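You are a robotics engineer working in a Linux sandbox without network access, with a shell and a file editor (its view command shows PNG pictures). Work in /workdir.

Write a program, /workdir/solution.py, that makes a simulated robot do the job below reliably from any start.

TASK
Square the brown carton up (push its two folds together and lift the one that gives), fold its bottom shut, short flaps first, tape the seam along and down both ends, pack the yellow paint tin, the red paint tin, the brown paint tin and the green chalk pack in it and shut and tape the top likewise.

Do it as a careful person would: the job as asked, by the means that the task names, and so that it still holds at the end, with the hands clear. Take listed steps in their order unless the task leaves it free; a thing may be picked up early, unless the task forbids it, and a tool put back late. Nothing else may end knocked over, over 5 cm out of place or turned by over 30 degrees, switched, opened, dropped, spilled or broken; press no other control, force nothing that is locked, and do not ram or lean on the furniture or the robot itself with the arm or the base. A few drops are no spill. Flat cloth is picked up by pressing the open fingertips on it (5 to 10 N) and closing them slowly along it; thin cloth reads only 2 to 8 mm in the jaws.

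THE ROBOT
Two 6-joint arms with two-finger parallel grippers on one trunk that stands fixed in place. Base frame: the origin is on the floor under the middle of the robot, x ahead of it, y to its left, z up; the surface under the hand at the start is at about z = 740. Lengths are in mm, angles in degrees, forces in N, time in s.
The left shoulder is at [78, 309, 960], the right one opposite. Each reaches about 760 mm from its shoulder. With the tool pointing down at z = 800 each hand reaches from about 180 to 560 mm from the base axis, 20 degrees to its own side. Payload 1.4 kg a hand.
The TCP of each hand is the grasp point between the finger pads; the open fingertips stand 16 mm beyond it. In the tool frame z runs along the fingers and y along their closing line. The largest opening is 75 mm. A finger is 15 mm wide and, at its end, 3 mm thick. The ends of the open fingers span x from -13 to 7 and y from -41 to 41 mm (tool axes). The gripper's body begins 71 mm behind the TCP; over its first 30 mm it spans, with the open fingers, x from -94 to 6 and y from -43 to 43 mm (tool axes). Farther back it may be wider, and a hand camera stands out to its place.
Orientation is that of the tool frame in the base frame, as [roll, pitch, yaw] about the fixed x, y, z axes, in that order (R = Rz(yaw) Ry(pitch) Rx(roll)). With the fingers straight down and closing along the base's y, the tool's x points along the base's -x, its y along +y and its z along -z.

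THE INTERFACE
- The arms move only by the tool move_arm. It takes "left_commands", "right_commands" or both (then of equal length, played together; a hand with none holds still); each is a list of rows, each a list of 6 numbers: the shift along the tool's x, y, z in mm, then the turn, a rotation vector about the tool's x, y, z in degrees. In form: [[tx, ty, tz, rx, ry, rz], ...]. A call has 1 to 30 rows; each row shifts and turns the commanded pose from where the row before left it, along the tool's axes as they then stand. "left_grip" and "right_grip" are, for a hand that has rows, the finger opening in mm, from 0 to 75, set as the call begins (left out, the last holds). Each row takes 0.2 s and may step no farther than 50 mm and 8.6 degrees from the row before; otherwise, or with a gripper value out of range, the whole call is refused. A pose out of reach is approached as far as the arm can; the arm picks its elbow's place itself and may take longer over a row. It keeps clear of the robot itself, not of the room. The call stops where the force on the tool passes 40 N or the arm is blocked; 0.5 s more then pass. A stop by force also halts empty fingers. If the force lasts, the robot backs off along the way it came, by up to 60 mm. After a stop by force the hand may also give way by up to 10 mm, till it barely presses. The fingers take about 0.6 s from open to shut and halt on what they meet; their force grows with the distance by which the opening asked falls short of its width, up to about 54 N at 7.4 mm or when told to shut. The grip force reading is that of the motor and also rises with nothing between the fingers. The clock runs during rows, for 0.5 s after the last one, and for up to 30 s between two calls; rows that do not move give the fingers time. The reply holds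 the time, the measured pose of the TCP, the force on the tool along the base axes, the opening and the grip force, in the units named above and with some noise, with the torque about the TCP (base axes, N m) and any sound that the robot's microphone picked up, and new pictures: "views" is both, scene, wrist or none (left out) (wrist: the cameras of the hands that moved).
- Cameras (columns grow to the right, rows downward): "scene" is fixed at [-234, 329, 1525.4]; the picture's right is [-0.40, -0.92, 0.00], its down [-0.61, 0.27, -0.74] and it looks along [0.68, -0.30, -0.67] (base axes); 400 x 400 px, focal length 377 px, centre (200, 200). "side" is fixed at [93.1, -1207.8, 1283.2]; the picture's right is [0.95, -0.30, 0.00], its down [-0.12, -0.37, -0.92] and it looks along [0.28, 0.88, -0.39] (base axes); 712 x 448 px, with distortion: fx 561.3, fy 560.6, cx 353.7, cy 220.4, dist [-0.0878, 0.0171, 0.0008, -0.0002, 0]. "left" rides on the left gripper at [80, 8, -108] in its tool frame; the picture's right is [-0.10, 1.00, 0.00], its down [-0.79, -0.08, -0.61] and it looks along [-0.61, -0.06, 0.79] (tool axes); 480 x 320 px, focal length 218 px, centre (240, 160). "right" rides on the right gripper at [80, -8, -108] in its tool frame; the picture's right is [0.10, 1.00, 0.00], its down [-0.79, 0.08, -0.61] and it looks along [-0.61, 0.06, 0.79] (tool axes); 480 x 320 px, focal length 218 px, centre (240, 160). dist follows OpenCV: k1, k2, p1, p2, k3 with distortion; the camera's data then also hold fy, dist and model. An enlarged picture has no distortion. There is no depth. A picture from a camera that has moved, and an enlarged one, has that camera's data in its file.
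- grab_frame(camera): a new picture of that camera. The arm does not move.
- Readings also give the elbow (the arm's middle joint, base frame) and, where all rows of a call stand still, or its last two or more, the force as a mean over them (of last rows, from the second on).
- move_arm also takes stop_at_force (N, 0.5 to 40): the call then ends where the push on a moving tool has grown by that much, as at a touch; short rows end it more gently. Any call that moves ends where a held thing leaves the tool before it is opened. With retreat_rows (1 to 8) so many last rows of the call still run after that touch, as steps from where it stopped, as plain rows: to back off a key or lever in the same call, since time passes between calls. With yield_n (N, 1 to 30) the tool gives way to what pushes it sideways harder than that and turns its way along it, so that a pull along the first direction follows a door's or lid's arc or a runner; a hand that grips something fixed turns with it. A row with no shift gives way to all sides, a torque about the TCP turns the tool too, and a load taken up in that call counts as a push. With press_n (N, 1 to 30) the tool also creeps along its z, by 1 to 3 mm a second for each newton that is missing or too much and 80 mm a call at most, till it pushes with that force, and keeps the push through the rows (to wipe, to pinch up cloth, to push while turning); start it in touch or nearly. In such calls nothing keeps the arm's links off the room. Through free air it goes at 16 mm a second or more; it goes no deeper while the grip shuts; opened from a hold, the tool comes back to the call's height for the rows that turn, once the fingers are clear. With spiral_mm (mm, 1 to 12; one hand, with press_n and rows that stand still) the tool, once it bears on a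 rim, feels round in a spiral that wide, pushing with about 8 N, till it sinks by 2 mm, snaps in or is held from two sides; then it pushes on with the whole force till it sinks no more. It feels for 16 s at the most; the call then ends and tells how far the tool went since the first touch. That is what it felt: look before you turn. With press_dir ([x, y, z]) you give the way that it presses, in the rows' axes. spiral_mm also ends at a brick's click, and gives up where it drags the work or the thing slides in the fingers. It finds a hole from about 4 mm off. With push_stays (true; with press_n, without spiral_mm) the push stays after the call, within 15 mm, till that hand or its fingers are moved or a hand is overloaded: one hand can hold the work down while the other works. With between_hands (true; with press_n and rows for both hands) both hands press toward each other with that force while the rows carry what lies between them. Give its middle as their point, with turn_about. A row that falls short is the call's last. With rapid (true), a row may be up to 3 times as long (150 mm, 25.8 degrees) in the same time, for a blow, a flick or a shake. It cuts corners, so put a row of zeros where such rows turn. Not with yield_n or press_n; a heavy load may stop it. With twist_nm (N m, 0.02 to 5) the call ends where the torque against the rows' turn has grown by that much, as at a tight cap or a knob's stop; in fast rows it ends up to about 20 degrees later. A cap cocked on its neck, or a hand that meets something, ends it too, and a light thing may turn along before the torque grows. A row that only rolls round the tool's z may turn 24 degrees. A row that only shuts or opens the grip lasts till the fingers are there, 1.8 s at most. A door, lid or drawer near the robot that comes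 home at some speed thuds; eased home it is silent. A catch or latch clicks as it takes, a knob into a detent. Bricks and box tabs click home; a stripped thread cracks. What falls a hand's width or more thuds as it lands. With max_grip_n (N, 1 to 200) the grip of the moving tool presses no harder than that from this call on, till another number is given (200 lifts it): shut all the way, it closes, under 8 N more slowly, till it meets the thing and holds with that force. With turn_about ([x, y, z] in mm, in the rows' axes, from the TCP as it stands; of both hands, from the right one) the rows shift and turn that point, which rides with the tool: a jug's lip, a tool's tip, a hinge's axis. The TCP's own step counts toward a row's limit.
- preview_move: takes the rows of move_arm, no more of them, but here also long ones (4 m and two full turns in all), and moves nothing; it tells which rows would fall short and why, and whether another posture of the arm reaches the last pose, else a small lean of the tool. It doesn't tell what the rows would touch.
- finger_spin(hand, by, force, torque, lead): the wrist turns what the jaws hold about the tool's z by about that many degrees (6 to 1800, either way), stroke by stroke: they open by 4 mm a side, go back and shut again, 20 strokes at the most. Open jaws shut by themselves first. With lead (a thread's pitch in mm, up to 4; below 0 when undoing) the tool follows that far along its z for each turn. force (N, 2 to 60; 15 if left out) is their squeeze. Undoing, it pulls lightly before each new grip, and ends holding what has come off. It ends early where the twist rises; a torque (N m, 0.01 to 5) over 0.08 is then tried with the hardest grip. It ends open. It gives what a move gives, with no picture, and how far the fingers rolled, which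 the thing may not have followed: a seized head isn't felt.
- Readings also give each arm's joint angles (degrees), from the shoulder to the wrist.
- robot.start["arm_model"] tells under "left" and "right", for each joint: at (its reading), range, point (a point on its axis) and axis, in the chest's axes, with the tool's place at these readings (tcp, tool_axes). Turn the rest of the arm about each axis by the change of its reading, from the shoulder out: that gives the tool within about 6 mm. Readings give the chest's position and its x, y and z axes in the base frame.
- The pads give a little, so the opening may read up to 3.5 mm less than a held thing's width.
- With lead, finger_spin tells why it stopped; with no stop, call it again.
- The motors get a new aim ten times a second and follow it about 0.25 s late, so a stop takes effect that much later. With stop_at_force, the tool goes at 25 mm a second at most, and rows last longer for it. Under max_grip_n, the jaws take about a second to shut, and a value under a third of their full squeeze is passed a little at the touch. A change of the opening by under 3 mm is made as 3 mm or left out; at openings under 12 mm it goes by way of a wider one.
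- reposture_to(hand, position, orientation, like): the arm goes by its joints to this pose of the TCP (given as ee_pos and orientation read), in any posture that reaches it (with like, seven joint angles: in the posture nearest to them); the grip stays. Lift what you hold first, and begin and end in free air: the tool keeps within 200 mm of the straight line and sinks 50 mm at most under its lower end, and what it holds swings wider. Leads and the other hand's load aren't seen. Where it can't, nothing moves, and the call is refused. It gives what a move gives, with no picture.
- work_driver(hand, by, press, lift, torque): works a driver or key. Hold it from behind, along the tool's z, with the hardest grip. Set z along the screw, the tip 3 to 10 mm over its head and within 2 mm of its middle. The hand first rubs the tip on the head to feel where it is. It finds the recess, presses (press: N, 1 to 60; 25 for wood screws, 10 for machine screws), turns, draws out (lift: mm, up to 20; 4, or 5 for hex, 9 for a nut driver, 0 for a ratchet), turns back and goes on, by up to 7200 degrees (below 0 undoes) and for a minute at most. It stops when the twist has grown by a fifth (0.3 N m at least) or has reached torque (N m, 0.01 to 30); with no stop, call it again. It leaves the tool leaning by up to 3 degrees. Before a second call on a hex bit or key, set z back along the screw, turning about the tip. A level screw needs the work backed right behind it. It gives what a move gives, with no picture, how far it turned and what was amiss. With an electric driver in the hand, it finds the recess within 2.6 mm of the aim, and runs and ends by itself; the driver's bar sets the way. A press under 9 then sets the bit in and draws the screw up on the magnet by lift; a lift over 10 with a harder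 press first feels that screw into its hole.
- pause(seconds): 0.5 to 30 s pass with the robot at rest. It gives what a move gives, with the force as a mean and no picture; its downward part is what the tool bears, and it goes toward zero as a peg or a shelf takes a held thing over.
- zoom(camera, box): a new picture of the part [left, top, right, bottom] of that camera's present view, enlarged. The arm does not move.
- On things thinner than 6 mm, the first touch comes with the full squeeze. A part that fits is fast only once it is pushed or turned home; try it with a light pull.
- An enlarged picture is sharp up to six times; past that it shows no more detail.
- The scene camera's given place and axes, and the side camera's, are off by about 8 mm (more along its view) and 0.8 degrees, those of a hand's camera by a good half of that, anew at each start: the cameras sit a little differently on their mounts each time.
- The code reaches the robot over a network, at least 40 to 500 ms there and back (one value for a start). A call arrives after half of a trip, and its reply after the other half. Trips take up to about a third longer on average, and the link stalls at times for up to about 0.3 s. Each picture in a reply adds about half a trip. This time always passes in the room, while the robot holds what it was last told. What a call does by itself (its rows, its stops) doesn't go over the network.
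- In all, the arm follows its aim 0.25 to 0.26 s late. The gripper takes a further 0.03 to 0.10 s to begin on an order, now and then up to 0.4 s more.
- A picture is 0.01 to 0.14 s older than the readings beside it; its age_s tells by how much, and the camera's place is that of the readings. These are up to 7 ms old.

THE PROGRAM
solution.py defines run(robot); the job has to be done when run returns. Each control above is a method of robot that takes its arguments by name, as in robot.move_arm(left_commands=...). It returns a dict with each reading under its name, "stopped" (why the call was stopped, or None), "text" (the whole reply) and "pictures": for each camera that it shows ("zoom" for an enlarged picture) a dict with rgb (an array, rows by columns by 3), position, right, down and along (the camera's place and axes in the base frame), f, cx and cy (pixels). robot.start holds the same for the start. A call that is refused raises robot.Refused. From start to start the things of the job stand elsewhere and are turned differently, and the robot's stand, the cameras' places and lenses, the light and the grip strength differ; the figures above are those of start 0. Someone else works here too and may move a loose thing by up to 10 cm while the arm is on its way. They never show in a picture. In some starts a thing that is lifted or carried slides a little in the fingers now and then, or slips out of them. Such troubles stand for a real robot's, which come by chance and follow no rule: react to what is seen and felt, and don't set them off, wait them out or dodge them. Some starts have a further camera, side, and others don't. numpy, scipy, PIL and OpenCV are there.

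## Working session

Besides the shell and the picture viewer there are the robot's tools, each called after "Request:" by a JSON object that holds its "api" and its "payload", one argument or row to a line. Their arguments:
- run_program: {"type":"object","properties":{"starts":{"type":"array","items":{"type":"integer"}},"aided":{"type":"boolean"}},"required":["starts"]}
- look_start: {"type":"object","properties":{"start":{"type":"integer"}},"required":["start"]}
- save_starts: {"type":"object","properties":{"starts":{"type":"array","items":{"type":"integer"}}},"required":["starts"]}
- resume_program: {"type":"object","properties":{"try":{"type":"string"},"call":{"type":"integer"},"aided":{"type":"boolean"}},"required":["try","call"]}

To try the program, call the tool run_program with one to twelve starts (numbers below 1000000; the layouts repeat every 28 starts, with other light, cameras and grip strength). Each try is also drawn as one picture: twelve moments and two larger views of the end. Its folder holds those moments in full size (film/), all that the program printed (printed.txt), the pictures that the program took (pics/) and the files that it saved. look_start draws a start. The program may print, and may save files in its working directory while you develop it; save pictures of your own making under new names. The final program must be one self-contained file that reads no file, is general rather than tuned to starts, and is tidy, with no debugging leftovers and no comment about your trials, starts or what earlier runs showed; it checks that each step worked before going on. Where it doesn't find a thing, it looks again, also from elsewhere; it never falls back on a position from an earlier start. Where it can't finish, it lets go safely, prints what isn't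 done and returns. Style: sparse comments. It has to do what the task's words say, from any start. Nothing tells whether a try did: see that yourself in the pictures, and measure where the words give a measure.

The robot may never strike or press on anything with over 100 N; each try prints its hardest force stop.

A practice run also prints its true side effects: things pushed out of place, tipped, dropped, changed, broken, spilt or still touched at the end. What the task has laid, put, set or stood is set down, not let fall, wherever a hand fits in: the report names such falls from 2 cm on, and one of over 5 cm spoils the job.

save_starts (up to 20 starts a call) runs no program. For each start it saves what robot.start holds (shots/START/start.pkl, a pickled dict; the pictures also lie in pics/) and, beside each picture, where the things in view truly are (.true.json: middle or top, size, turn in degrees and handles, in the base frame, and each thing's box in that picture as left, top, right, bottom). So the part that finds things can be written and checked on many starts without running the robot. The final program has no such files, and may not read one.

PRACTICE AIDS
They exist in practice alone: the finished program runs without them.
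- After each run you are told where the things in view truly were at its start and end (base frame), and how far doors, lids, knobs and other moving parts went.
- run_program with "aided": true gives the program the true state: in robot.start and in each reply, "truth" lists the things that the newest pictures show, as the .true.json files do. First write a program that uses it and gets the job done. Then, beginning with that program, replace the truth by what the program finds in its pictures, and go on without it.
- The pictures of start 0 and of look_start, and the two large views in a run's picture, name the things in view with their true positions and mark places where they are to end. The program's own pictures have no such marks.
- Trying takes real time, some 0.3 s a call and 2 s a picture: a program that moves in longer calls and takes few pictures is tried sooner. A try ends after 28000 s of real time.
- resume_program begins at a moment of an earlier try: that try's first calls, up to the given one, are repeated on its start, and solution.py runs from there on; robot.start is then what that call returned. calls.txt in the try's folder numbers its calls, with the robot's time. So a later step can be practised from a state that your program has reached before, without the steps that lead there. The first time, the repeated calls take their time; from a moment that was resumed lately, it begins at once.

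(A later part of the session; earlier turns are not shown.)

```bash
cd /workdir; cat src/40_job.py
```

```text
# ---------------------------------------------------------------- looking and moving things

def resting(side):
    return Pose((300, 400 * SIDE[side], 1040), hand(0, 10))


def between(a, b, count=None):
    count = count or int(np.linalg.norm((b.spot - a.spot) / (18, 18, 7))) + 3
    return [a.at(a.spot + k * (b.spot - a.spot), roll=a.roll + k * (b.roll - a.roll)) for k in np.linspace(0, 1, count)]


class Bench(Body):
    def __init__(self, robot):
        super().__init__(robot)
        self.blocks = {'stand': Block(Pose((20, 0, 860)), 150, 420, 35), 'unseen': Block(level(500, 0), 400, 700, 70),
                       'leaflet': Block(level(586, 0, -90) @ SHEET @ Pose((0, 148, -60)), 700, 150, 62)}
        self.spots, self.grips, self.views, self.expected = {}, {}, [], []
        self.table = self.carton = self.gun_home = None
        self.rng = np.random.default_rng(1)

    def note(self, name, spot):
        self.spots[name], self.blocks[name] = V(*spot), block_of(name, spot)

    def note_carton(self, carton):
        self.carton, self.blocks['carton'], self.expected = carton, carton.block, []

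    def rest(self, *sides):
        for side in sides or SIDE:
            arm = self.arms[side]
            if arm.width < 70 or np.abs(arm.joints(resting(side)) - arm.q).max() > 3:
                self.travel(side, resting(side), 75)

    def on_table(self, points):
        return np.array([cv2.pointPolygonTest(self.table, (float(p[0]), float(p[1])), True) for p in points])

    def clearance(self, block, *ignore):
        balls = block.balls
        return min(other.gap(balls) for name, other in self.blocks.items() if name not in ignore)

    def footing(self, carton):
        """How well the carton is on the table and clear of the things; a corner may stand out over the edge."""
        half = V(103.5, 73.5 * sin(carton.shear), 50.5)
        corners, middles = carton.frame(half * V(*product((-1, 1), repeat=3))), carton.frame(half * np.r_[np.eye(3), -np.eye(3)])
        return min(self.on_table(corners).min() / 2 + 20, self.on_table(middles).min() / 2 + 4,
                   self.clearance(carton.block, 'carton') / 2)

    def snap(self, side):
        return View(self.robot.grab_frame(camera=side)['pictures'][side], self.arms[side])

    def view(self, side, point, heading, distance=400, slant=40):
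        """A picture of a point from about this direction."""
        arm, gap = self.arms[side], self.gap(side, 75)

        def pose(x):
            R = hand(x[0], x[1]) @ Rz(x[2])
            return place(point - x[3] * R[:, 2], R @ Ry(21), arm.mount.p)

        def margins(x):
            q = arm.joints(pose(x))
            yield slack(q)
            yield gap(q) / 3

        x, margin = nearest(margins, (heading, slant, 0, distance), (10, 7, 35, 35), (4, 3, 3, 3))
        if margin < 2:
            return []
        self.travel(side, pose(x), 75, rest=2)
        return [self.snap(side)]

    def study(self, side, point, count):
        """Pictures of a point from postures that differ as widely as they can."""
        arm, gap, rng, found = self.arms[side], self.gap(side, 75), self.rng, []
        for _ in range(2500):
            R = hand(rng.uniform(-100, 100), rng.uniform(-20, 60)) @ Rz(rng.uniform(-110, 110))
            sight = R @ V(-sin(25), 0, cos(25))
            if sight[2] < -0.55:
                q = arm.joints(place(point - sight * rng.uniform(240, 430), R, arm.mount.p))
                found += [q] * bool(slack(q) > 8 and gap(q) > 30)
        chosen, views = [arm.q], []
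        for _ in range(min(count, len(found))):
            chosen.append(found[np.linalg.norm(V(*found)[:, None] - V(*chosen), axis=2).min(1).argmax()])
        del chosen[0]
        while chosen:
            self.travel(side, arm.true(chosen.pop(np.abs(V(*chosen) - arm.q).max(1).argmin())), 75, rest=2)
            views.append(self.snap(side))
        self.rest(side)
        return views

    def glances(self):
        """Pictures of the whole table from high above it."""
        views = []
        for side, s in SIDE.items():
            for pose in (resting(side), Pose((400, 280 * s, 1120), hand(0, 28)),
                         Pose((350, 240 * s, 1080), hand(-10 * s, 18) @ Rz(80 * s))):
                self.travel(side, pose, 75, rest=2)
                views.append(self.snap(side))
            self.rest(side)
        return views

    def calibrate(self, views, flat, count):
        """Calibrates the arms on the flat carton, by these pictures and so many more from each hand."""
        for side in SIDE:
            views += self.study(side, V(*flat[:2], TABLE), count)
        flat, seen = fit_arms(views, flat)
        self.report('calibrate', flat, seen, views=views)  #DEV
        for arm in self.arms.values():
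            arm.aim = arm.true(arm.q_aim)
        if seen < 0.8:
            raise Trouble('the flat carton does not look as it should')
        self.note_carton(Carton(*flat[:2], wrap(flat[2] + 180 * turned_round(views, flat) + 90) - 90))

    def survey(self):
        """Finds the table and all that stands on it."""
        views = self.glances()
        flat = find_flat(views)
        if flat is None:
            for side, s in SIDE.items():
                views += self.study(side, V(450, 150 * s, TABLE), 3)
            flat = find_flat(views)
        if flat is None:
            raise Trouble('the flat carton is not to be seen')
        self.calibrate(views, flat, 5)
        self.table = find_table(views, V(*flat[:2], TABLE))
        leaflet = find_leaflet(views)
        if leaflet is None:
            leaflet = find_leaflet(views + [view for side in SIDE for view in self.study(side, V(650, -150, TABLE), 2)])
        if leaflet is not None:
            self.note('leaflet', leaflet)
        for name in ('gun', *GOODS):
            self.locate(name, views)
        del self.blocks['unseen']
        self.report('survey', self.spots)  #DEV

    def search(self, name, views):
        spots = grid((200, 820), (-750, 550), 10)
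        spots = spots[self.on_table(spots) > 0]
        for other in {'gun', 'leaflet', 'carton'} & set(self.blocks) - {name}:
            block = self.blocks[other]
            spots = spots[(np.abs(block.pose.inverse()(spots + 30 * UP)) > block.half + 5).any(1)]
        if name == 'gun':
            spots = around(hunt(views, 'red', drum(25, [55], 60), drum(58, [55], 45), spots)[1], 10, 10)
        return find_thing(views, name, spots)

    def locate(self, name, views=()):
        """Finds a thing in these pictures, or else in new ones from ever more places."""
        side = 'right' if name == 'gun' else 'left'
        views, s = list(views), SIDE[side]
        places = [(side, 450, 350 * s), (side, 600, 120 * s), (side, 330, 100 * s), (side, 550, 550 * s),
                  (OTHER[side], 450, -200 * s)]
        if name in self.spots:
            places.insert(0, (side, *self.spots[name][:2]))
        while True:
            spot = self.search(name, views) if views else None
            if spot is not None:
                return self.note(name, spot)
            if not places:
                raise Trouble(f'the {GOODS.get(name, "tape gun")} is not to be seen')
            eye, x, y = places.pop(0)
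            views += self.view(eye, V(x, y, TABLE), atan(y - 300 * SIDE[eye], x - 60), 350, 20)
            if eye != side:
                self.rest(eye)

    def look(self):
        """Finds the carton, in the state that the last move was to bring about or in the one before."""
        guesses, self.views = self.expected + [self.carton], []
        self.blocks['carton'] = guesses[0].block
        self.rest()
        for swing in (45, 10):
            for side, s in SIDE.items():
                self.views += self.view(side, guesses[0].block.pose.p, -swing * s)
                self.rest(side)
            carton, seen = max((find_carton(self.views, guess) for guess in guesses), key=lambda found: found[1])
            self.report('look', carton, seen, views=self.views, guesses=guesses)  #DEV
            if seen > 0.75:
                break
        if seen < 0.5:
            raise Trouble('the carton is not to be made out')
        self.note_carton(carton)
        return carton

    def reach(self, side, name, spot, grip):
        """The margins of a grip on a thing at this spot."""
        pose = level(*spot) @ grip
        for pose in (pose, pose @ Pose((0, 0, -65)), pose.moved(0, 0, 50)):
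            yield self.room(name, **{side: (pose, OPEN)})
        balls = self.arms[side].balls(self.arms[side].joints(level(*spot) @ grip), OPEN[-len(PALM):])
        yield height(balls) / 2
        yield self.blocks['carton'].gap(balls) / 2

    def pick(self, side, name, choose):
        """Lifts a thing by the grip that choose gives, if it gives one. It is looked at again from close by."""
        for _ in range(6):
            grip = choose()
            if grip is None:
                return False
            above = level(*self.spots[name]) @ grip @ Pose((0, 0, -65))
            self.travel(side, above, 75, ignore=[name], rest=2)
            if self.still_there(side, name):
                self.move(**{side: level(*self.spots[name]) @ grip @ Pose((0, 0, -30))}, step=15, rest=2)
                if self.still_there(side, name) and self.lift(side, name, grip):
                    return True
            self.move(**{side: above, side + '_grip': 75})
            self.locate(name)
        raise Trouble(f'the {GOODS.get(name, "tape gun")} can not be picked up')

    def still_there(self, side, name):
        old, view = self.spots[name], self.snap(side)
        spot = find_thing([view], name, around(old, 20, 5), old)
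        self.report('close', name, old, spot, views=[view])  #DEV
        if spot is None or np.hypot(*spot[:2] - old[:2]) > 20 or abs(spot[2] - old[2]) > 25:
            return False
        self.note(name, spot)
        return True

    def lift(self, side, name, grip):
        arm, pose = self.arms[side], level(*self.spots[name]) @ grip
        self.move(**{side: pose @ Pose((0, 0, -14))}, step=10)
        self.settle(side, within=1)
        self.move(**{side: pose}, step=7)
        self.grip(side, 0)
        if self.holds(side, name):
            if grip is TAPING:
                grip = find_grip(self.snap(side), grip, (6, 3, 6, 0.001))
            arm.held, self.grips[side] = balls_of(name, grip), (name, grip)
            arm.load = (GUN_WEIGHT, grip.inverse()(GUN_MIDDLE)) if name == 'gun' else None
            try:
                self.move(**{side: [pose.moved(0, 0, 15), pose.moved(0, 0, 48)]}, step=12, rest=3)
            except Trouble:
                pass
            if self.holds(side, name):
                del self.blocks[name]
                return True
        self.report('missed', name, arm.width)  #DEV
        self.empty(side)
        self.grip(side, 75)
        return False

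    def holds(self, side, name):
        return abs(self.arms[side].width - SIZES[name][1]) < 7

    def empty(self, side):
        self.arms[side].load, self.arms[side].held = None, NOTHING
        self.grips.pop(side, None)

    def put(self, side, spot):
        name, grip = self.grips[side]
        pose = level(*spot) @ grip
        self.travel(side, pose.moved(0, 0, 48))
        self.move(**{side: pose.moved(0, 0, 10)}, step=15)
        self.settle(side, within=1)
        self.move(**{side: pose}, step=4)
        self.empty(side)
        self.note(name, spot)
        self.move(**{side: pose})
        self.grip(side, 75)
        self.move(**{side: [pose @ Pose((0, 0, -30)), pose.moved(0, 0, 30) @ Pose((0, 0, -50))]}, rest=2)
        if not self.still_there(side, name):
            self.locate(name)

    def let_go(self):
        """Puts back what the hands hold, frees them and takes them out of the way."""
        for side, arm in self.arms.items():
            name = self.grips.get(side, [None])[0]
            if name is None or not self.holds(side, name):
                self.empty(side)
                with suppress(Trouble):
                    self.move(**{side: arm.pose})
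                    self.grip(side, min(arm.width + 12, 75))
                    if self.gap(side)(arm.q) < 25:
                        self.move(**{side: (arm.aim @ Pose((0, 0, -40))).moved(0, 0, 30)}, step=12)
                    self.rest(side)
        for side, (name, _) in list(self.grips.items()):
            self.put(side, self.spots[name])
        self.rest()

    def best_grip(self, name):
        """The left hand's most comfortable grip on one of the goods, and its margin."""
        spot = self.spots[name]
        bearing = atan(spot[1] - 300, spot[0] - 60) - spot[2]
        centre, steps, counts = (bearing, 20), (15, 5), (4, 7)
        if name == 'green':
            centre, steps, counts = (bearing - wrap(bearing, 180), 20), (10, 5), (1, 7)
        x, margin = nearest(lambda x: self.reach('left', name, spot, carrying(name, *x)), centre, steps, counts)
        return carrying(name, *x), margin

    def packing_grip(self, name, spot):
        headings = (0, 180) if name == 'green' else V(0, -20, 20, -40, 40) - spot[2]
        return best_of((packing(name, heading) for heading in headings),
                       lambda grip: [10, *self.reach('left', name, spot, grip)])

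    def parking(self, name, spot):
        """The margins of a spot at which one of the goods can wait."""
        yield (self.on_table([spot])[0] - 25) / 3
        yield (self.clearance(block_of(name, spot), name) - 15) / 2
        yield self.packing_grip(name, spot)[1]

    def rake(self, name):
        """Draws a thing nearer that lies too far for a grip, with the fingertips pressed on its top."""
        x, y = self.spots[name][:2]
        top = level(x, y, atan(y - 300, x - 60), TABLE + SIZES[name][2])

        def at(out, z, force=0, tilt=None):
            return (top @ place(V(out, 0, z), hand(0, tilt or lean), V(4, 0, 16))).pushing(-force * UP)

        lean = best_of(range(30, 61, 3), lambda tilt: (10, *(self.room(name, left=(at(5, z, 0, tilt), SHUT)) for z in (0, 50))))[0]
        self.travel('left', at(5, 50), 14, ignore=[name])
        self.move(left=at(5, 15), step=12)
        self.settle('left', within=2)
        self.move(left=[at(5, 0, 6), at(-120, 0, 6).pushing(-2 * top.R[:, 0]), at(-120, 0), at(-120, 60)], step=8)
        self.note(name, (*top(-120, 0, 0)[:2], self.spots[name][2]))
        self.locate(name)

    def park(self, name):
        """Sets one of the goods down on the left, out of the way and in easy reach."""
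        def choose():
            grip, margin = self.best_grip(name)
            return grip if margin > (0 if name == 'green' else -6) else None

        for _ in range(3):
            if self.pick('left', name, choose):
                break
            self.rake(name)
        else:
            raise Trouble(f'the {GOODS[name]} is out of reach')
        grip = self.grips['left'][1]
        heading = atan(grip.R[1, 1], grip.R[0, 1]) - 90

        def margins(spot):
            yield 8 + spot[1] / 300
            yield from self.parking(name, spot)
            yield from self.reach('left', name, spot, grip)

        spots = product(range(440, 279, -20), range(520, 259, -20), (0, -30, 30, -55, 55))
        spot, margin = best_of((V(x, y, wrap(yaw - heading)) for y, x, yaw in spots), margins)
        self.report('parking', name, spot, margin)  #DEV
        self.put('left', spot)

    def clear_table(self):
        while True:
            waiting = [name for name in GOODS if self.spots[name][1] < 265]
            if not waiting:
                return self.rest('left')
            self.park(max(waiting, key=lambda name: self.best_grip(name)[1] - self.spots[name][0] / 200))

    def shift_gun(self, spot):
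        """Lays the tape gun down at another spot. Its first place is kept as the arm's posture, which no calibration alters."""
        def margins(x):
            for end in (self.spots['gun'], spot):
                yield from self.reach('right', 'gun', end, carrying('gun', 0, x[0]))

        self.pick('right', 'gun', lambda: carrying('gun', 0, nearest(margins, [25], [5], [4])[0][0]))
        grip = self.grips['right'][1]
        self.gun_home = self.gun_home or (self.right.joints(level(*self.spots['gun']) @ grip), grip)
        self.put('right', spot)
        self.rest('right')

    def station(self, margins, nominal, enough=5, **state):
        """The spot near the nominal one with the most room for a step, and whether the carton is as well off where it is."""
        def all_margins(spot):
            carton = self.carton.at(spot, **state)
            yield self.footing(carton)
            yield from margins(carton)

        steps = (15, 30, 6)
        spot, margin = nearest(all_margins, nominal, steps, (7, 7, 4))
        off = np.linalg.norm((self.carton.spot - spot) / steps)
        here = min(10, *all_margins(self.carton.spot))
        self.report('station', margins.__name__, spot, margin, here)  #DEV
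        return spot, off < 0.3 or off < 2.5 and here > min(margin - 2.5, enough)

    def bring(self, margins, nominal):
        """Brings the carton to where a step has room."""
        for enough in (5, 5, 3, 2, 1, 0):
            spot, fine = self.station(margins, nominal, enough)
            if fine:
                return self.carton
            limp = max(self.carton.upper + self.carton.lower) < 50
            self.expected = [self.carton.at(spot)]
            (self.slide if self.carton.roll == -90 else self.tow if limp else self.drag)(self.carton.at(spot))
            self.look()
        raise Trouble('the carton does not get to where there is room')

    def sweep(self, a, b):
        return min(self.footing(carton) for carton in between(a, b, 7)[1:])

    def slide(self, goal):
        """Slides the flat carton under the fingertips of both hands, by a detour if it needs one."""
        start = self.carton
        way = between(start, goal)
        if self.sweep(start, goal) < min(4, self.footing(start), self.footing(goal)) - 1:
            spot, _ = nearest(lambda x: (self.sweep(start, start.at(x)), self.sweep(start.at(x), goal)),
                              (start.spot + goal.spot) / 2, (30, 40, (goal.yaw - start.yaw) / 2), (3, 2, 1))
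            way = between(start, start.at(spot)) + between(start.at(spot), goal)[1:]
        moments = (start, 7), (goal, 7), (way[len(way) // 2], 7), (start, 50), (goal, 50)

        def room(**holds):
            return (self.room(**{h: (pressing(carton, h, *holds[h], z), SHUT) for h in holds}) for carton, z in moments)

        @lru_cache(None)
        def best_hold(side, point):
            return best_of([(*point, tilt) for tilt in (10, 0, 20, 30, 38, 45)], lambda hold: [12, *room(**{side: hold})])

        def margins(points):
            yield np.hypot(*np.subtract(*points)) / 10 - 12
            yield from (best_hold(h, point)[1] for h, point in zip(SIDE, points))
            yield from room(**{h: best_hold(h, point)[0] for h, point in zip(SIDE, points)})

        points, margin = best_of(product(product((-110, 110, -55, 55, -145, 145), (0, -45, 45, -90, 90)), repeat=2), margins)
        holds = {h: best_hold(h, point)[0] for h, point in zip(SIDE, points)}
        self.report('slide', [c.spot for c in (start, way[len(way) // 2], goal)], holds, margin)  #DEV

        def both(carton, z, force=0):
            return {h: pressing(carton, h, *holds[h], z, force) for h in SIDE}

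        for side, pose in both(start, 50).items():
            self.travel(side, pose, 0)
        self.move(**both(start, 20), step=15)
        self.move(**both(start, 7, 6), step=6)
        pulls = dict.fromkeys(SIDE, np.zeros(3))
        for carton in way[1:] + [goal] * 2:
            self.move(**{h: aim.pushing(pulls[h]) for h, aim in both(carton, 7, 6).items()}, step=12, swing=4)
            for h, arm in self.arms.items():
                pulls[h] = np.clip(pulls[h] + (0.15, 0.15, 0) * (arm.aim(TIP) - arm.pose(TIP)), -5, 5)
        for z, force in ((7, 2), (50, 0)):
            self.move(**both(goal, z, force), step=12)

    def pinch_flap(self, side, pose, approach, opening):
        self.travel(side, pose @ Pose((0, 0, -approach)), opening)
        self.move(**{side: pose}, step=15)
        self.grip(side, 0)
        self.check_pinch(side)

    def check_pinch(self, side):
        self.report('pinch', side, self.arms[side].width)  #DEV
        if not 1 < self.arms[side].width < 9:
            raise Trouble('the flap is not between the fingers')

    def let_flap_go(self, side, opening, retreat):
        self.grip(side, opening)
        self.move(**{side: self.arms[side].aim @ Pose((0, 0, -retreat))})

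    def tow(self, goal):
        """Takes the standing carton along by a long flap, as a squeeze would flatten it while its flaps are straight."""
        way = between(self.carton, goal)
        side, _ = best_of(SIDE, lambda h: (self.room(**{h: (steadying(c, h), SHUT)}) for c in way))
        self.pinch_flap(side, steadying(self.carton, side), 65, 60)
        self.move(**{side: [steadying(c, side).moved(0, 0, 6) for c in way] + [steadying(goal, side)]}, step=15, swing=4)
        self.let_flap_go(side, 40, 70)

    def carry(self, frames, holds, half, force, trims=0):
        """Takes the carton through these frames between the two hands, and trims off what friction holds it back."""
        def both(frames, out=0, force=0):
            return {h: [astride(frame, h, *holds[h], half, out, force) for frame in frames] for h in SIDE}

        def lags(frame):
            return V(*[(arm.aim(PAD) - arm.pose(PAD)) @ frame.R[:, 1] for arm in self.arms.values()])

        for side, (pose,) in both(frames[:1], 25).items():
            self.travel(side, pose, 0)
        self.settle(*SIDE, within=3)
        self.move(**both(frames[:1], 4), step=8)
        self.move(**both(frames[:1], 0, force))
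        first, pulls, last = lags(frames[0]), np.zeros(2), both(frames[-1:], 0, force)
        self.move(**both(frames[1:], 0, force), step=12, swing=4)
        for _ in range(trims):
            self.report('lags', first, lags(frames[-1]), pulls)  #DEV
            pulls = np.clip(pulls + 0.2 * (lags(frames[-1]) - first), -4, 4)
            self.move(*[last[h][0].pushing(pull * frames[-1].R[:, 1], PAD) for h, pull in zip(SIDE, pulls)])
        self.move(**both(frames[-1:], 3))
        self.move(**both(frames[-1:], 25), step=8)

    def astride_room(self, carton, side, pose):
        arm = self.arms[side]
        q = arm.joints(pose)
        if slack(q) < 0:
            return slack(q)
        balls = arm.balls(q, SHUT)
        return min(self.room(**{side: (pose, SHUT)}), height(balls) / 1.5, 1.5 * carton.block.gap(balls[balls[:, 3] > 10]))

    def drag(self, goal):
        """Drags the carton between both hands toward the goal, halfway if one hold can't do it all."""
        start = self.carton
        walls = ((0, 103.5), (-90, 73.5))[:1 if start.roll else 2]
        at = (0, 78 if start.roll or min(start.lower) > 80 else 106)
        holds = list(product((35, 45, 55), range(120, 241, 15)))

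        @lru_cache(None)
        def rooms(carton):
            return np.array([[[min(self.astride_room(carton, side, astride(level(*carton.spot + (0, 0, yaw)), side, *hold, at, half, out))
                                   for out in (0, 25)) for hold in holds] for side in SIDE] for yaw, half in walls])

        def leg(a, b):
            return min(np.minimum(rooms(a), rooms(b)).max(2).min(1).max(), self.sweep(a, b) + 4)

        def legs(spot):
            yield 10 * np.linalg.norm((spot - start.spot) / (25, 25, 8))
            yield self.footing(start.at(spot))
            yield leg(start, start.at(spot))
            yield leg(start.at(spot), goal)

        if leg(start, goal) < 5:
            spot, margin = nearest(legs, (max(start.x, goal.x) - 40, -30, -48), (25, 50, 8), (2, 2, 1), 8)
            if margin > leg(start, goal) + 2:
                goal = start.at(spot)
                self.expected = [goal]
        way = between(start, goal, 5)
        table = np.min([rooms(carton) for carton in way[::2]], axis=0)
        k = table.max(2).min(1).argmax()
        self.report('drag', start.spot, goal.spot, walls[k], [holds[row.argmax()] for row in table[k]], table[k].max(1))  #DEV
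        self.carry([level(*carton.spot + (0, 0, walls[k][0])) for carton in way],
                   {side: (*holds[row.argmax()], at) for side, row in zip(SIDE, table[k])}, walls[k][1], 8, 3)
```

```bash
cd /workdir; cat src/30_poses.py src/60_run.py; sed -n 440,470p runs/113_start87/calls.txt | cut -c1-250; cat dev/harness.py
```

```text
# ---------------------------------------------------------------- grips

GOODS = {'yellow': 'yellow paint tin', 'red': 'red paint tin', 'brown': 'brown paint tin', 'green': 'green chalk pack'}
SLOTS = {'yellow': (38, -1), 'red': (-38, 1), 'brown': (38, 1), 'green': (-38, -1)}
SIZES = {'yellow': (50, 50, 38), 'red': (50, 50, 38), 'brown': (50, 50, 38), 'green': (75, 45, 26), 'gun': (320, 20, 58)}
STRAIGHT, CLOSED = (0, 0, 0, 0), (90, 90, 90, 90)

# The tape gun lies on its side, the roll over its frame's origin. It tapes with the handle held the other way round.
ROLLER, GUN_MIDDLE, GUN_WEIGHT = V(105, -63, 29), V(-10, -10, 29), 4.7
GUN = V(*[(28 * cos(a), 28 * sin(a), 29, 32) for a in range(0, 360, 60)],
        *[(x, -24, 29, 20) for x in (-70, -100, -130, -160, -178)], (*ROLLER, 26), (70, -46, 29, 26))
TAPING = Pose((-82, -24, 29), Ry(-15) @ Rz(180) @ DOWN)
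BEND = 19 * np.pi / 2
TAPE_END = 97 + BEND + 45


def block_of(name, spot):
    if name == 'leaflet':
        return Block(level(*spot) @ SHEET @ Pose((0, 148, -60)), 212, 150, 62)
    if name == 'gun':
        return Block(level(*spot) @ Pose((-32, -20, 28)), 160, 64, 28)
    return Block(level(*spot) @ Pose(UP * SIZES[name] / 2), *V(*SIZES[name]) / 2)


def balls_of(name, grip):
    """A held thing's balls in the tool frame."""
    balls = GUN if name == 'gun' else V(*[(x, 0, SIZES[name][2] / 2, 24) for x in V(-1, 1) * (SIZES[name][0] / 2 - 20)])
    return np.c_[grip.inverse()(balls[:, :3]), balls[:, 3]]


def carrying(name, heading, tilt):
    """A grip, in the thing's frame, to set it elsewhere."""
    if name == 'gun':
        return Pose((-85, -24, 29), hand(heading, tilt))
    point = Rz(heading) @ V(5 * sin(tilt), 0, 20 if name == 'green' else 28)
    return place(point, hand(heading, tilt), V(-3, 0, 10 if name == 'green' else 7))


def packing(name, heading):
    """A shallow grip that keeps the camera over the flaps when the thing stands in the carton."""
    return place(V(0, 0, SIZES[name][2] - 2), hand(heading, -8), V(-12 if name == 'green' else -3, 0, 8))


def in_slot(carton, name, inset, z):
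    u, s = SLOTS[name]
    R = Rz(carton.yaw) @ Ry(-np.interp(z, (140, 225), (0, 18))) @ hand(-90 * s, -8)
    return place(level(*carton.spot)(u, s * (41 - inset), z), R, V(-3, 0, 8))


def pressing(flat, side, u, v, tilt, z=7, force=0):
    """Shut fingertips on the flat carton, pointing away from their shoulder."""
    point = level(*flat.spot)(u, v, z)
    return place(point, hand(atan(point[1] - 300 * SIDE[side], point[0] - 60), tilt), V(4, 0, 16)).pushing(-force * UP)


def at_fold(flat, side, u, z, inward=0, down=0, lean=30):
    """Shut fingertips at one fold of the flat carton; u counts from the middle of the wall that stays down."""
    s, frame = SIDE[side], level(*flat.spot)
    pose = frame @ place(V(u - 70, 0, z), Ry(-s * lean) @ hand(90, 0), TIP if s > 0 else EDGE)
    return pose.pushing(frame.R @ V(s * inward, 0, -down))


def raising(flat, hinge, angle, share=1, out=0):
    """The right hand on the rising fold, with the push that keeps it from slipping off."""
    angles = (0, 12, 25, 40, 60, 95, 105, 120, 160)
    inward = share * np.interp(angle, angles, (24, 24, 14, 9, 6, 4.5, 3.2, 2, 1))
    down = share * np.interp(angle, angles, (0, 1.8, 2.6, 2.7, 2.8, 3.5, 6, 6, 5))
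    return at_fold(flat, 'right', hinge[0] + 140 * cos(angle) - inward / 3 + out, hinge[1] + 140 * sin(angle), inward, down)


def backing(flat, angle, share=1):
    """The left hand at the fold that stays down."""
    return at_fold(flat, 'left', -106, 2, share * np.interp(angle, (12, 40, 95, 105), (24, 9, 4, 0)),
                   np.interp(angle, (12, 60), (8, 3)), np.interp(angle, (40, 100), (30, 48)))


def long_hinge(carton, s):
    return carton.rim @ Pose(s * V(70 * cos(carton.shear), 1.7 + 70 * sin(carton.shear), 0))


def pinch(carton, s, along, lean, bend=0, flip=1):
    """A grip on the long flap at side s, bent inward by bend, with the fingers leaning along it."""
    y, z = V(0, flip, 0), -V(sin(lean), 0, cos(lean))
    return long_hinge(carton, s) @ Pose((0, 0, 0), Rx(s * bend)) @ Pose((along, 0, 54), np.c_[np.cross(y, z), y, z])


def steadying(carton, side):
    """A hold on the long flap about which the other hand's push on a short flap turns the walls toward square."""
    return pinch(carton, -SIDE[side], -60 * SIDE[side], -48 * SIDE[side], flip=SIDE[side])


def standing_up(lying, spot, share):
    """The left hand that tips the lying carton onto its far end by the upper flap."""
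    carton = lying.at(lying.spot + share * (spot - lying.spot), roll=90 * share - 90)
    grip = pinch(carton, 1, -50, -45, np.interp(share, (0, 1 / 3, 1), (-25, -8, -7)))
    return grip.moved(0, 0, np.interp(share, (0, 0.22, 1), (0, 20, 30)))


def on_short_flap(rim, side, angle, out=0, force=0):
    s = -SIDE[side]
    normal = rim.R @ V(s * cos(angle), 0, sin(angle))
    R = rim.R @ hand(90 + 90 * s, np.interp(angle, (90, 130, 165), (35, 22, 5)))
    hinge = V(s * 100, -s * np.interp(angle, (40, 90), (20, 0)), -3.5)
    point = rim(hinge + V(-s * sin(angle), 0, cos(angle)) * np.interp(angle, (0, 90, 140), (58, 54, 50)))
    return place(point + normal * (3.5 + 10 * abs(normal @ R[:, 0]) + out), R, PAD).pushing(-force * normal)


def on_both_short_flaps(carton, s, z, force=0):
    n, tilt = (-35, 12) if s > 0 else (-8, 8)
    return (carton.rim @ place(V(0, n, z), hand(90, np.interp(z, (25, 90), (tilt, 25))), PAD)).pushing(-force * UP)


def bending(carton, s, angle):
    """The left hand on a long flap, with the crease's moment and a push that keeps the carton down."""
    pose, hinge = pinch(carton, s, -86, -83, angle), long_hinge(carton, s)
    pose = pose.pushing(-3 * min(1, angle / 10 + 0.3) * UP, pose.inverse()(hinge(-86, 0, 0)))
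    return pose.twisting(0.28 * s * min(1, angle / 25) * hinge.R[:, 0])


def on_both_long_flaps(carton, z, force=0):
    return (carton.rim @ place(V(-72, 0, z), hand(0, 42), V(5, 0, 16))).pushing(-force * UP)


def beside_seam(carton, z, force=0, brace=0):
    pose = place(carton.rim(0, 52, z), Rz(carton.yaw + 28) @ hand(-90, 50) @ Rz(-90), PAD)
    return pose.pushing(-force * UP - brace * carton.rim.R[:, 0])


def astride(frame, side, splay, pitch, at, half=103.5, out=0, force=0):
    """Shut fingers against the wall that faces their arm, tipped onto the corner that doesn't slip."""
    s = SIDE[side]
    along, inward = V(0, sin(pitch), cos(pitch)), V(s, 0, 0)
    y, z = s * (sin(splay) * along - cos(splay) * inward), cos(splay) * along + sin(splay) * inward
    pose = frame @ place(V(-s * (half + 2 + out), *at), np.c_[np.cross(y, z), y, z] @ Ry(-6), PAD)
    return pose.pushing(force * s * frame.R[:, 0], PAD)


def track(distance):
    """The roller's middle at a distance along the tape from the middle of the seam, and the surface's normal and run."""
    end, past = -np.sign(distance), abs(distance) - 97
    angle = end * 90 * np.clip(past / BEND, 0, 1)
    normal = V(sin(angle), 0, cos(angle))
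    return V(end * min(abs(distance), 97), 0, -3.5 - max(0, past - BEND)) + 19 * normal, normal, V(-cos(angle), 0, sin(angle))


def distance_on_track(point):
    u, z = abs(point[0]) - 97, point[2] + 3.5
    return -np.sign(point[0]) * (97 + (u if u < min(0, z) else BEND - z if z < 0 else BEND * atan(u, z) / 90))


def rolling(rim, point, lean, grip=TAPING):
    return rim @ place(point, Ry(-lean) @ V([0, 1, 0], [0, 0, -1], [-1, 0, 0]), ROLLER) @ grip


def gun_lean(distance):
    return np.interp(distance, (-35, 82, 95), (0, 52, 58))


def run(robot):
    job = Job(robot)
    steps = job.steps()
    for i, (_, step) in enumerate(steps):
        try:
            job.do(step)
        except Exception as trouble:
            left = [name for name, _ in steps[i:]]
            if step != job.return_gun:
                with suppress(Exception):
                    job.do(job.return_gun)
                    left.pop()
            print(f'Stopped: {trouble}. Not done: {"; ".join(left)}.')
            return
    print('The carton is packed and taped shut.')
440 953.4 s move_arm
441 960.3 s move_arm
442 961.6 s move_arm
443 962.7 s move_arm
444 963.8 s move_arm
445 964.9 s move_arm
446 965.9 s move_arm
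447 967.0 s move_arm
448 967.4 s grab_frame
449 971.3 s move_arm
450 972.4 s move_arm
451 973.5 s move_arm
452 974.6 s move_arm
453 975.6 s move_arm
454 976.7 s move_arm
455 979.6 s move_arm
456 981.9 s move_arm
457 983.6 s move_arm
458 985.0 s move_arm
459 987.1 s move_arm
460 988.2 s move_arm
461 989.3 s move_arm
462 990.4 s move_arm
463 991.5 s move_arm
464 992.5 s move_arm
465 994.8 s move_arm
466 996.3 s move_arm
467 997.8 s move_arm
468 999.3 s move_arm
469 1000.7 s move_arm
470 1002.4 s move_arm


import pickle, sys, types, time, traceback, os
np.set_printoptions(precision=1, suppress=True, linewidth=220)
def _register():
    m = sys.modules.get(__name__) or sys.modules.setdefault(__name__, types.ModuleType(__name__))
    for k in ('Pose', 'Block', 'Arm', 'Carton', 'View'): setattr(m, k, globals()[k])
class _Un(pickle.Unpickler):
    def find_class(s, mod, name): return globals()[name] if name in ('Pose', 'Block', 'Arm', 'Carton', 'View') else super().find_class(mod, name)
class Counter:
    def __init__(s, robot, n=0): s._r = robot; s.n = n; s.start = robot.start; s.Refused = robot.Refused; s.truth = {}; s.fresh = set()
    def __getattr__(s, k):
        f = getattr(s._r, k)
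        def g(**kw):
            r = f(**kw); s.n += 1; s.last = r
            for t in r.get('truth', []): n = t['name'].replace('brown carton ', ''); s.truth[n] = t; s.fresh.add(n)
            return r
        return g
def fmt(x):
    if isinstance(x, Carton): return f'[{x.x:.0f} {x.y:.0f} {x.yaw:.1f} r{x.roll:.0f} s{x.shear:.0f} U' + ','.join('%.0f' % a for a in x.upper) + ' L' + ','.join('%.0f' % a for a in x.lower) + ']'
    if isinstance(x, (float, np.floating)): return '%.2f' % x
    if isinstance(x, dict): return ' '.join(f'{k}{fmt(v)}' for k, v in x.items())
    if isinstance(x, (list, tuple)): return '(' + ' '.join(map(fmt, x)) + ')'
    return str(x)
class Dev(Job):
    gauge = Pose((0, 0, 0))
    def say(s, *a):
        with open('log.txt', 'a') as f: print(s.robot.n, *map(fmt, a), file=f)
    def snap(s, side):
        pic = s.robot.grab_frame(camera=side)['pictures'][side]; v = View(pic, s.arms[side]); v.n = s.robot.n; v.raw = pic['rgb']; return v
    def true_carton(s):
        T, F = s.robot.truth, s.robot.fresh; g = lambda n: s.gauge(T[n]['centre']); o = []
        if {'back wall', 'brown carton'} <= F: o.append((g('back wall') + g('brown carton')) / 2)
        elif {'left wall', 'right wall'} <= F: o.append((g('left wall') + g('right wall')) / 2)
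        if 'brown carton' in F: o += ['y%.1f' % (wrap(T['brown carton']['yaw'] + atan(s.gauge.R[1, 0], s.gauge.R[0, 0]) + 70, 180) - 70), 't%s' % T['brown carton'].get('tilt')]
        for n in ('right wall', 'left wall'):
            if n in F: o.append('s%.0f' % T[n]['now']); break
        return o + [''.join(w[0] for w in n.replace('back', 'k').split()[:2]) + '=%.0f' % T[n]['now'] for n in sorted(F) if 'flap' in n and 2.5 < abs(T[n]['now']) and abs(T[n]['now'] - 90) > 1.5]
    def probe(s, *a):
        if PROBE: s.robot.fresh = set(); s.robot.grab_frame(camera='scene'); s.say('   probe', *a, '|', *s.true_carton())
    def report(s, what, *a, views=None, **k):
        T = s.robot.truth; extra = []
        if what == 'calibrate' and 'back wall' in T:
            w = T['back wall']; yaw = atan(w['axis'][1], w['axis'][0]) + 90; yaw = a[0][2] + wrap(yaw - a[0][2], 180)
            true = level(*w['centre'][:2], atan(w['axis'][1], w['axis'][0]) + 90) @ Pose((-70, 0, 0))
            s.gauge = level(*a[0]) @ level(*true.p[:2], yaw).inverse(); extra = ['true', true.p[:2], yaw]
        if what == 'calibrate': extra += [arm.offset for arm in s.arms.values()]
        if what == 'survey':
            for n, x in a[0].items():
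                t = T.get(GOODS.get(n, {'gun': 'red tape gun', 'leaflet': 'carton leaflet'}.get(n)))
                if t: extra += [n, (x[:2] - s.gauge(V(*t['centre']) + (n == 'gun') * Rz(t['yaw']) @ V(36, 8.5, 0))[:2])]
            extra += ['table', s.table[:, 0].min(0), s.table[:, 0].max(0)]
        if what == 'close':
            t = T.get(GOODS.get(a[0], 'red tape gun')); extra = [find_thing.score, find_thing.seen]
            if t: extra += ['true', s.gauge(V(*t['centre']) + (a[0] == 'gun') * Rz(t['yaw']) @ V(36, 8.5, 0)), t['yaw'], t.get('tilt')]
        if what == 'TROUBLE': extra = [l.strip().split(', ')[-1][3:] for l in traceback.format_exc().split('\n') if 'File' in l][1:]
        if what == 'tape': extra = [tape_shown.contrast]; tape_shown.contrast = []
        if what == 'look': extra = ['| true'] + s.true_carton()
        if views is not None:
            _register(); s.robot.fresh = set()
            pickle.dump((what, a, k, [(v.arm.side, v.q, cv2.imencode('.png', v.raw)[1], v.f, v.centre) for v in views], s.arms, s.gauge, T), open('v_%04d_%s.pkl' % (s.robot.n, what), 'wb'))
        s.say(what, *a, *extra)
    def send(s, commands, rest=0, **o):
        try: super().send(commands, rest, **o)
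        finally:
            for h in commands:
                w = s.arms[h].__dict__.pop('worst', (99,))
                if w[0] < -0.5: s.say('  LIMIT', h, V(*w))
                a = s.arms[h]
                with open('trace.txt', 'a') as f: print(s.robot.n, h[0], 'tip', a.pose(TIP), 'err', a.pose(TIP) - a.aim(TIP), 'rot', rotvec(a.pose.R @ a.aim.R.T), 'F', a.aim.wrench[:3], a.force, 'w', a.width, file=f)
            g = gap_between(*[a.balls(a.q) for a in s.arms.values()])
            if g < 8: s.say('  NEAR', round(g))
            heard = s.reply.get('heard')
            if heard and 'rip' != str(heard): s.say('  heard', heard)
def run(robot):
    _register(); first = 0
    if RESUME:
        first = RESUME[1]; n, state = _Un(open(f'/workdir/runs/{RESUME[0]}/state_{first}.pkl', 'rb')).load()
        job = Dev.__new__(Dev); job.__dict__.update(state); job.robot = Counter(robot, n)
    else: job = Dev(Counter(robot))
    import builtins; globals()['print'] = lambda *a, **k: builtins.print(*a, **k) if k else job.say(*a)
    t0 = time.time()
    for i, (name, step) in enumerate(job.steps()):
        if i < first: continue
        pickle.dump((job.robot.n, {k: v for k, v in job.__dict__.items() if k not in ('robot', 'reply')}), open(f'state_{i}.pkl', 'wb'))
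        job.say('==', i, name, 't%.0f real %.0f cpu %.0f' % (getattr(job, 'reply', robot.start)['time_s'], time.time() - t0, time.process_time()))
        if i >= LAST: break
        try: job.do(step)
        except Exception as e:
            job.say('FAILED', [l.strip()[18:] for l in traceback.format_exc().split('\n') if 'File' in l][1:], repr(e)); builtins.print('FAILED', i, name, job.robot.n, repr(e)); return
    builtins.print('done', job.robot.n)
```

```bash
cd /workdir; grep -h " grip \[" runs/11[123]_*/log.txt | awk '{ $1=""; print}' | paste - - | cut -c1-120 | head -80; grep -n "def find_grip" -A28 src/20_sight.py; ls runs/113_start87/pics | awk -F_ '$1>=436 && $1<=490' | head
```

```text
 grip [ 1.4 2.2 -3.8 0. ] 0.90	 grip [ 1. 3. -0.3 0. ] 1.03
 grip [-0.5 -0.1 -0.1 4.3] 1.00	 grip [ 0.5 2.5 -1.7 0. ] 1.00
 grip [0. 0.1 0. 0. ] 0.96	 grip [ 3.4 2.7 -5.1 0. ] 1.00
 grip [-0. 0.1 -0. -0.1] 0.99	 grip [ 1.9 3.3 -5.5 0. ] 0.69
 grip [-0.7 -0.1 -0.1 6.1] 0.99	 grip [ 3.2 2.2 -3. 0. ] 0.72
 grip [ 0.1 0.8 -0. 4.5] 0.84	 grip [-0.5 2.6 -2.6 0. ] 0.90
 grip [-0. -0.3 -0.1 0.3] 0.96	 grip [ 1.8 2.9 -6.4 0. ] 0.92
 grip [-0. -0.5 -0.1 0.7] 1.00	 grip [-0. 2.6 -4.1 0. ] 0.92
 grip [ 0. -0. -0.1 -0. ] 0.97	 grip [ 1.2 2.7 -4.6 0. ] 0.97
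 grip [-2.3 0.3 -0.1 2.1] 1.00	 grip [ 2.7 2.6 -5.8 0. ] 1.04
 grip [ 0. 0.4 -0. 0.7] 1.01	 grip [ 3.5 2.3 -2.4 0. ] 1.00
 grip [ 0.2 0.2 -0.1 0.6] 0.89	 grip [ 1.5 2.2 -1.3 0. ] 1.04
 grip [ 0.1 0.3 -0. 0.5] 0.88	 grip [ 2. 3.8 3.8 -0. ] 0.82
 grip [ 0.2 -0.1 -0. 0.5] 0.97	 grip [ 0.2 3.6 -0.6 0. ] 0.84
 grip [ 0. -0.1 -0.1 0.2] 1.03	 grip [ 1.5 2.9 -2.2 0. ] 0.81
 grip [ 0.1 0.2 -0. 0.2] 1.01	 grip [-0.2 3. 2.6 -0. ] 0.80
 grip [ 0. 0.4 -0. 0.1] 1.01	 grip [ 4.5 3. -6.7 0. ] 0.83
 grip [ 0.1 0.1 -0. 0.1] 0.86	 grip [ 3.7 2.6 -4.1 0. ] 0.83
 grip [ 0.1 0.2 -0. 0.2] 0.89	 grip [ 1. 2.5 -2.6 0. ] 0.79
 grip [ 0.2 0.5 -0. 0.7] 0.87	 grip [ 2.8 2.7 -3. 0. ] 0.79
 grip [0.1 0.3 0. 0.3] 0.97	 grip [-0.6 2.8 -3. 0. ] 0.32
 grip [-1.4 3.4 2. -0. ] 0.53	 grip [-0.8 0.1 -0. 3.1] 0.99
 grip [ 0.8 2.6 -1.9 0. ] 0.50	 grip [-0.6 0.7 -0. 3.6] 1.02
 grip [3.1 3.8 0.8 0. ] 0.83	 grip [-0. 0. -0. 0.] 1.00
 grip [ 0.4 2.8 1.1 -0. ] 0.82	 grip [0.2 0.6 0. 0.7] 1.01
 grip [-0.8 2.5 -2.8 0. ] 0.76	 grip [-4.3 0.5 -0.4 5.4] 1.00
 grip [ 2.4 3.3 -4. 0. ] 0.87	 grip [ 0.1 0.4 -0. 0.4] 0.97
 grip [1. 4.2 1.6 0. ] 0.88	 grip [ 0.2 3. -6. 0. ] 0.88
 grip [-3.2 1. -0. 0.6] 0.94	 grip [ 1.6 2.4 3.2 -0. ] 1.03
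 grip [ 0.1 0.3 -0. 0.4] 0.86	 grip [-0.5 2.7 1.8 -0. ] 1.02
 grip [-0. -0. -0. 0.2] 0.76	 grip [ 1.1 2. -5.2 0. ] 0.79
 grip [ 0.1 0.1 -0. 0.1] 1.01	 grip [ 0.2 1.7 -1.7 0. ] 0.81
 grip [ 0.1 0.4 -0. 0.3] 1.00	 grip [ 1.2 2.1 -4.7 0. ] 1.00
 grip [-0.5 0.5 -0.1 6.2] 0.99	 grip [ 0.5 2.9 -6.1 0. ] 1.00
 grip [ 0.1 -0. -0. 0.1] 1.00	 grip [ 3.9 3.1 -2.8 0. ] 1.00
 grip [ 0.1 0.1 -0. 0.1] 0.91	 grip [ 4.1 2.5 -5.9 0. ] 1.00
 grip [ 0.1 0.5 -0. 0.6] 0.90	 grip [ 2. 2.5 1.6 -0. ] 0.87
 grip [ 0.1 0.4 -0. 0.2] 0.97	 grip [ 0.1 2.3 -2.1 0. ] 0.84
 grip [0.2 0.4 0. 0.5] 1.00	 grip [ 4.3 2.9 -4.1 0. ] 1.03
 grip [ 0.1 0.4 -0.1 0.5] 0.91	 grip [ 3.1 2.9 -1.1 0. ] 1.01
 grip [ 0.1 0.4 -0. 0.4] 0.96	 grip [ 0.1 3.7 -3.5 0. ] 0.83
 grip [ 0. -0.1 -0. 0.8] 1.02	 grip [1.7 3.3 0.9 0. ] 0.86
 grip [0.1 0.3 0. 0.2] 1.01	 grip [ 2. 3.4 -5.1 0. ] 0.99
 grip [ 0.1 0.2 -0. 0.5] 1.03	 grip [ 3.6 3.2 -7. 0. ] 0.99
 grip [ 0.3 0.3 -0. 1.5] 0.52	 grip [ 0.3 2.8 -0.8 0. ] 1.00
 grip [0.2 0.4 0. 0.3] 1.02	 grip [-1.4 2.5 -1.6 0. ] 1.00
 grip [0.2 0.6 0. 0.5] 1.00	 grip [ 2.1 3.1 4.2 -0. ] 1.00
 grip [ 0. 0.1 -0.1 -0. ] 1.03	 grip [-0.1 2.6 2.5 -0. ] 1.00
 grip [ 0.1 0.4 -0.1 0.1] 0.99	 grip [ 0.7 1.8 1. -0. ] 0.90
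 grip [ 0.1 0.7 -0. 0.5] 1.01	 grip [ 2.4 1.9 -3.5 0. ] 0.88
 grip [ 0.1 0.5 -0.1 0.6] 0.99	 grip [ 2.3 3.8 -1.4 0. ] 1.00
 grip [-0.1 0. -0. 0. ] 0.99	 grip [ 3.6 3. -3.9 0. ] 1.00
 grip [0.1 0.2 0. 0.3] 0.99	 grip [ 1.7 2.8 -5.4 0. ] 1.00
 grip [ 0. -0. -0.1 0.8] 0.93	 grip [ 3.5 2.1 -5.8 0. ] 1.00
 grip [ 0.1 0.5 -0. 0.4] 0.94	 grip [ 1.7 3.2 -2.1 0. ] 1.00
 grip [ 0.2 0.2 -0. 0.7] 1.00	 grip [ 1.4 3.3 -2.6 0. ] 1.03
 grip [-1.2 0.4 -0.1 6.2] 0.97	 grip [ 1.9 3.5 1.1 -0. ] 1.00
 grip [-4.9 -0.2 -0.1 5. ] 1.01	 grip [ 0.5 3.1 -2.2 0. ] 1.00
 grip [-0. 0. -0. 0.] 0.93	 grip [ 1.2 2.3 -2.8 0. ] 0.86
 grip [ 0.2 0.4 -0. 0.6] 1.00	 grip [ 2.6 2.4 -1.2 -0. ] 0.90
 grip [ 2.9 2.4 -2.8 0. ] 0.89	 grip [ 3.6 3. -0.8 0. ] 0.90
 grip [-0.8 0. -0. 3. ] 0.97	 grip [ 6.1 2.6 -2.5 0. ] 0.88
 grip [ 0.1 0.1 -0. 0. ] 1.04	 grip [ 4.7 2.5 -3.7 0. ] 0.77
 grip [-2.6 0.3 -0. 2.4] 1.01	 grip [ 1.3 2. -1.5 0. ] 0.96
 grip [ 0.2 0.1 -0. 0.3] 1.00	 grip [ 1.9 2. -0.6 0. ] 0.99
 grip [0.2 0.2 0. 0.2] 1.00	 grip [ 0.9 1.3 1.4 -0. ] 1.00
 grip [-1.7 1.2 -0.8 11.8] 0.70	
352:def find_grip(view, grip, spread):
353-    """The hold on the tape gun by the edge of its roll: how far it is shifted and turned in the jaws from this one."""
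354-    def held(x):
355-        return grip @ Pose(x[:3], Ry(x[3]))
356-
357-    tool, roll = view.arm.true(view.q), drum(55, (5, 53), 10)
358-    x, seen = max((fit([view], lambda x: [(tool @ held(x).inverse())(roll)], colour, np.zeros(4), spread, (20, 14, 9, 6, 4, 3))
359-                   for colour in ('tape', 'card')), key=lambda found: found[1])
360-    print('grip', x, seen)  #DEV
361-    if seen < 0.3 or abs(x[3]) > 12:
362-        raise Trouble('the tape gun has slipped in the hand')
363-    return held(x)
364-
365-
366-def find_leaflet(views):
367-    """The leaning leaflet's x, y and yaw, by its two rows of drawings."""
368-    inside = SHEET(slab(np.add.outer((-146, -49, 49, 146), (-22, 22)).ravel(), (65, 200), [0]))
369-    outside = SHEET(np.vstack([slab((-146, -49, 49, 146), (15, 122), [0]), slab((-205, 205), (65, 200), [0])]))
370-    _, x = hunt(views, 'ink', inside, outside, grid((550, 950), (-500, 200), 16), range(-130, -49, 8))
371-    score, x = hunt(views, 'ink', inside, outside, around(x, 20, 5), x[2] + np.arange(-8, 9, 2))
372-    find_leaflet.score = score  #DEV
373-    return x if score > 0.4 else None
374-
375-
376-def find_table(views, spot):
377-    """The outline of the table top on which this spot lies."""
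378-    points = grid((100, 800), (-800, 800), 5).reshape(141, -1, 3)
379-    (pale, count), card = colour_at(views, 'pale', points), colour_at(views, 'card', points)[0]
380-    flat = np.hypot(*(points - spot)[..., :2].T).T < 100
437_right.json
437_right.png
453_left.json
453_left.png
456_right.json
456_right.png
474_left.json
474_left.png
477_right.json
477_right.png
```

```bash
cd /workdir; for d in runs/11[23]_*; do echo "$d $(grep 'station taping_room' $d/log.txt | awk '{printf "%s ", $(NF)}')"; done | cut -c1-150; cat tools/b.sh tools/final.sh; cat tools/ed.py
```

```text
runs/112_start40 -423.00 -30.06 10 -534.57 -88.01 -4.57 9.73 
runs/112_start41 -473.03 -69.41 10 10 -452.65 -71.24 5.76 
runs/112_start44 -456.84 -34.12 10 -483.71 -113.39 8.65 
runs/112_start45 -453.62 -36.93 10 
runs/112_start46 -436.23 -25.81 10 -463.57 -42.71 7.50 
runs/112_start47 -459.56 -23.49 10 -450.23 -89.34 8.37 
runs/112_start51 -429.33 -29.37 10 -499.35 -87.25 9.83 
runs/112_start53 -464.47 -34.29 10 -441.27 -60.60 5.73 
runs/112_start54 -444.84 -36.26 9.97 -457.82 -38.76 1.31 
runs/112_start55 -421.37 -8.48 10 -467.71 -80.46 9.77 
runs/112_start59 -428.21 -81.60 10 -479.48 -187.09 -98.47 2.55 
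runs/112_start65 -412.43 -9.28 10 -520.92 -72.39 5.85 
runs/113_start28 -406.41 10 -494.11 -43.84 -2.26 
runs/113_start29 -415.12 -15.57 10 -487.14 -85.59 1.29 6.10 
runs/113_start30 -448.35 -34.20 10 -507.61 -98.71 10 
runs/113_start32 -433.86 -39.18 10 -466.33 -84.41 -0.73 6.62 
runs/113_start33 -449.51 -35.77 10 -465.94 -99.05 10 
runs/113_start36 -445.60 -40.99 10 -501.50 -71.87 6.69 
runs/113_start38 -426.21 -9.17 10 -504.00 -84.39 3.84 
runs/113_start48 -449.09 -28.89 10 -475.86 -88.86 10 
runs/113_start63 -422.37 -10.34 6.74 -481.46 -45.28 4.96 4.66 
runs/113_start69 -483.15 -75.76 10 -458.90 -89.32 -3.76 6.10 
runs/113_start73 -435.97 -25.48 10 -455.26 -61.57 4.78 
runs/113_start87 -431.23 -70.56 10 
#!/bin/bash
# b.sh LAST [run stage] [extra.py] : development build
cd /workdir; R=None; [ -n "$2" ] && R="('$2',$3)"
{ cat src/10_base.py src/20_sight.py src/30_poses.py src/40_job.py src/50_steps.py; echo; echo "LAST=${1:-99}; RESUME=$R; PROBE=${PROBE:-0}"; cat dev/harness.py $4; } > solution.py; python3 -m py_compile solution.py
[ -n "$2" ] && grep "== $3 " runs/$2/log.txt; true
#!/bin/bash
cd /workdir; cat src/00_head.py src/10_base.py src/20_sight.py src/30_poses.py src/40_job.py src/50_steps.py src/60_run.py | grep -v '#DEV' > solution.py; python3 -m py_compile solution.py; wc solution.py
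def sub(p,*pairs):
    p='/workdir/'+p; s=open(p).read()
    for a,b in pairs:
        assert s.count(a)==1,(p,a,s.count(a))
        s=s.replace(a,b)
    open(p,'w').write(s)
def between(p,a,b,new):
    p='/workdir/'+p; s=open(p).read(); i=s.index(a); j=s.index(b,i) if b else len(s)
    open(p,'w').write(s[:i]+new+s[j:])
```

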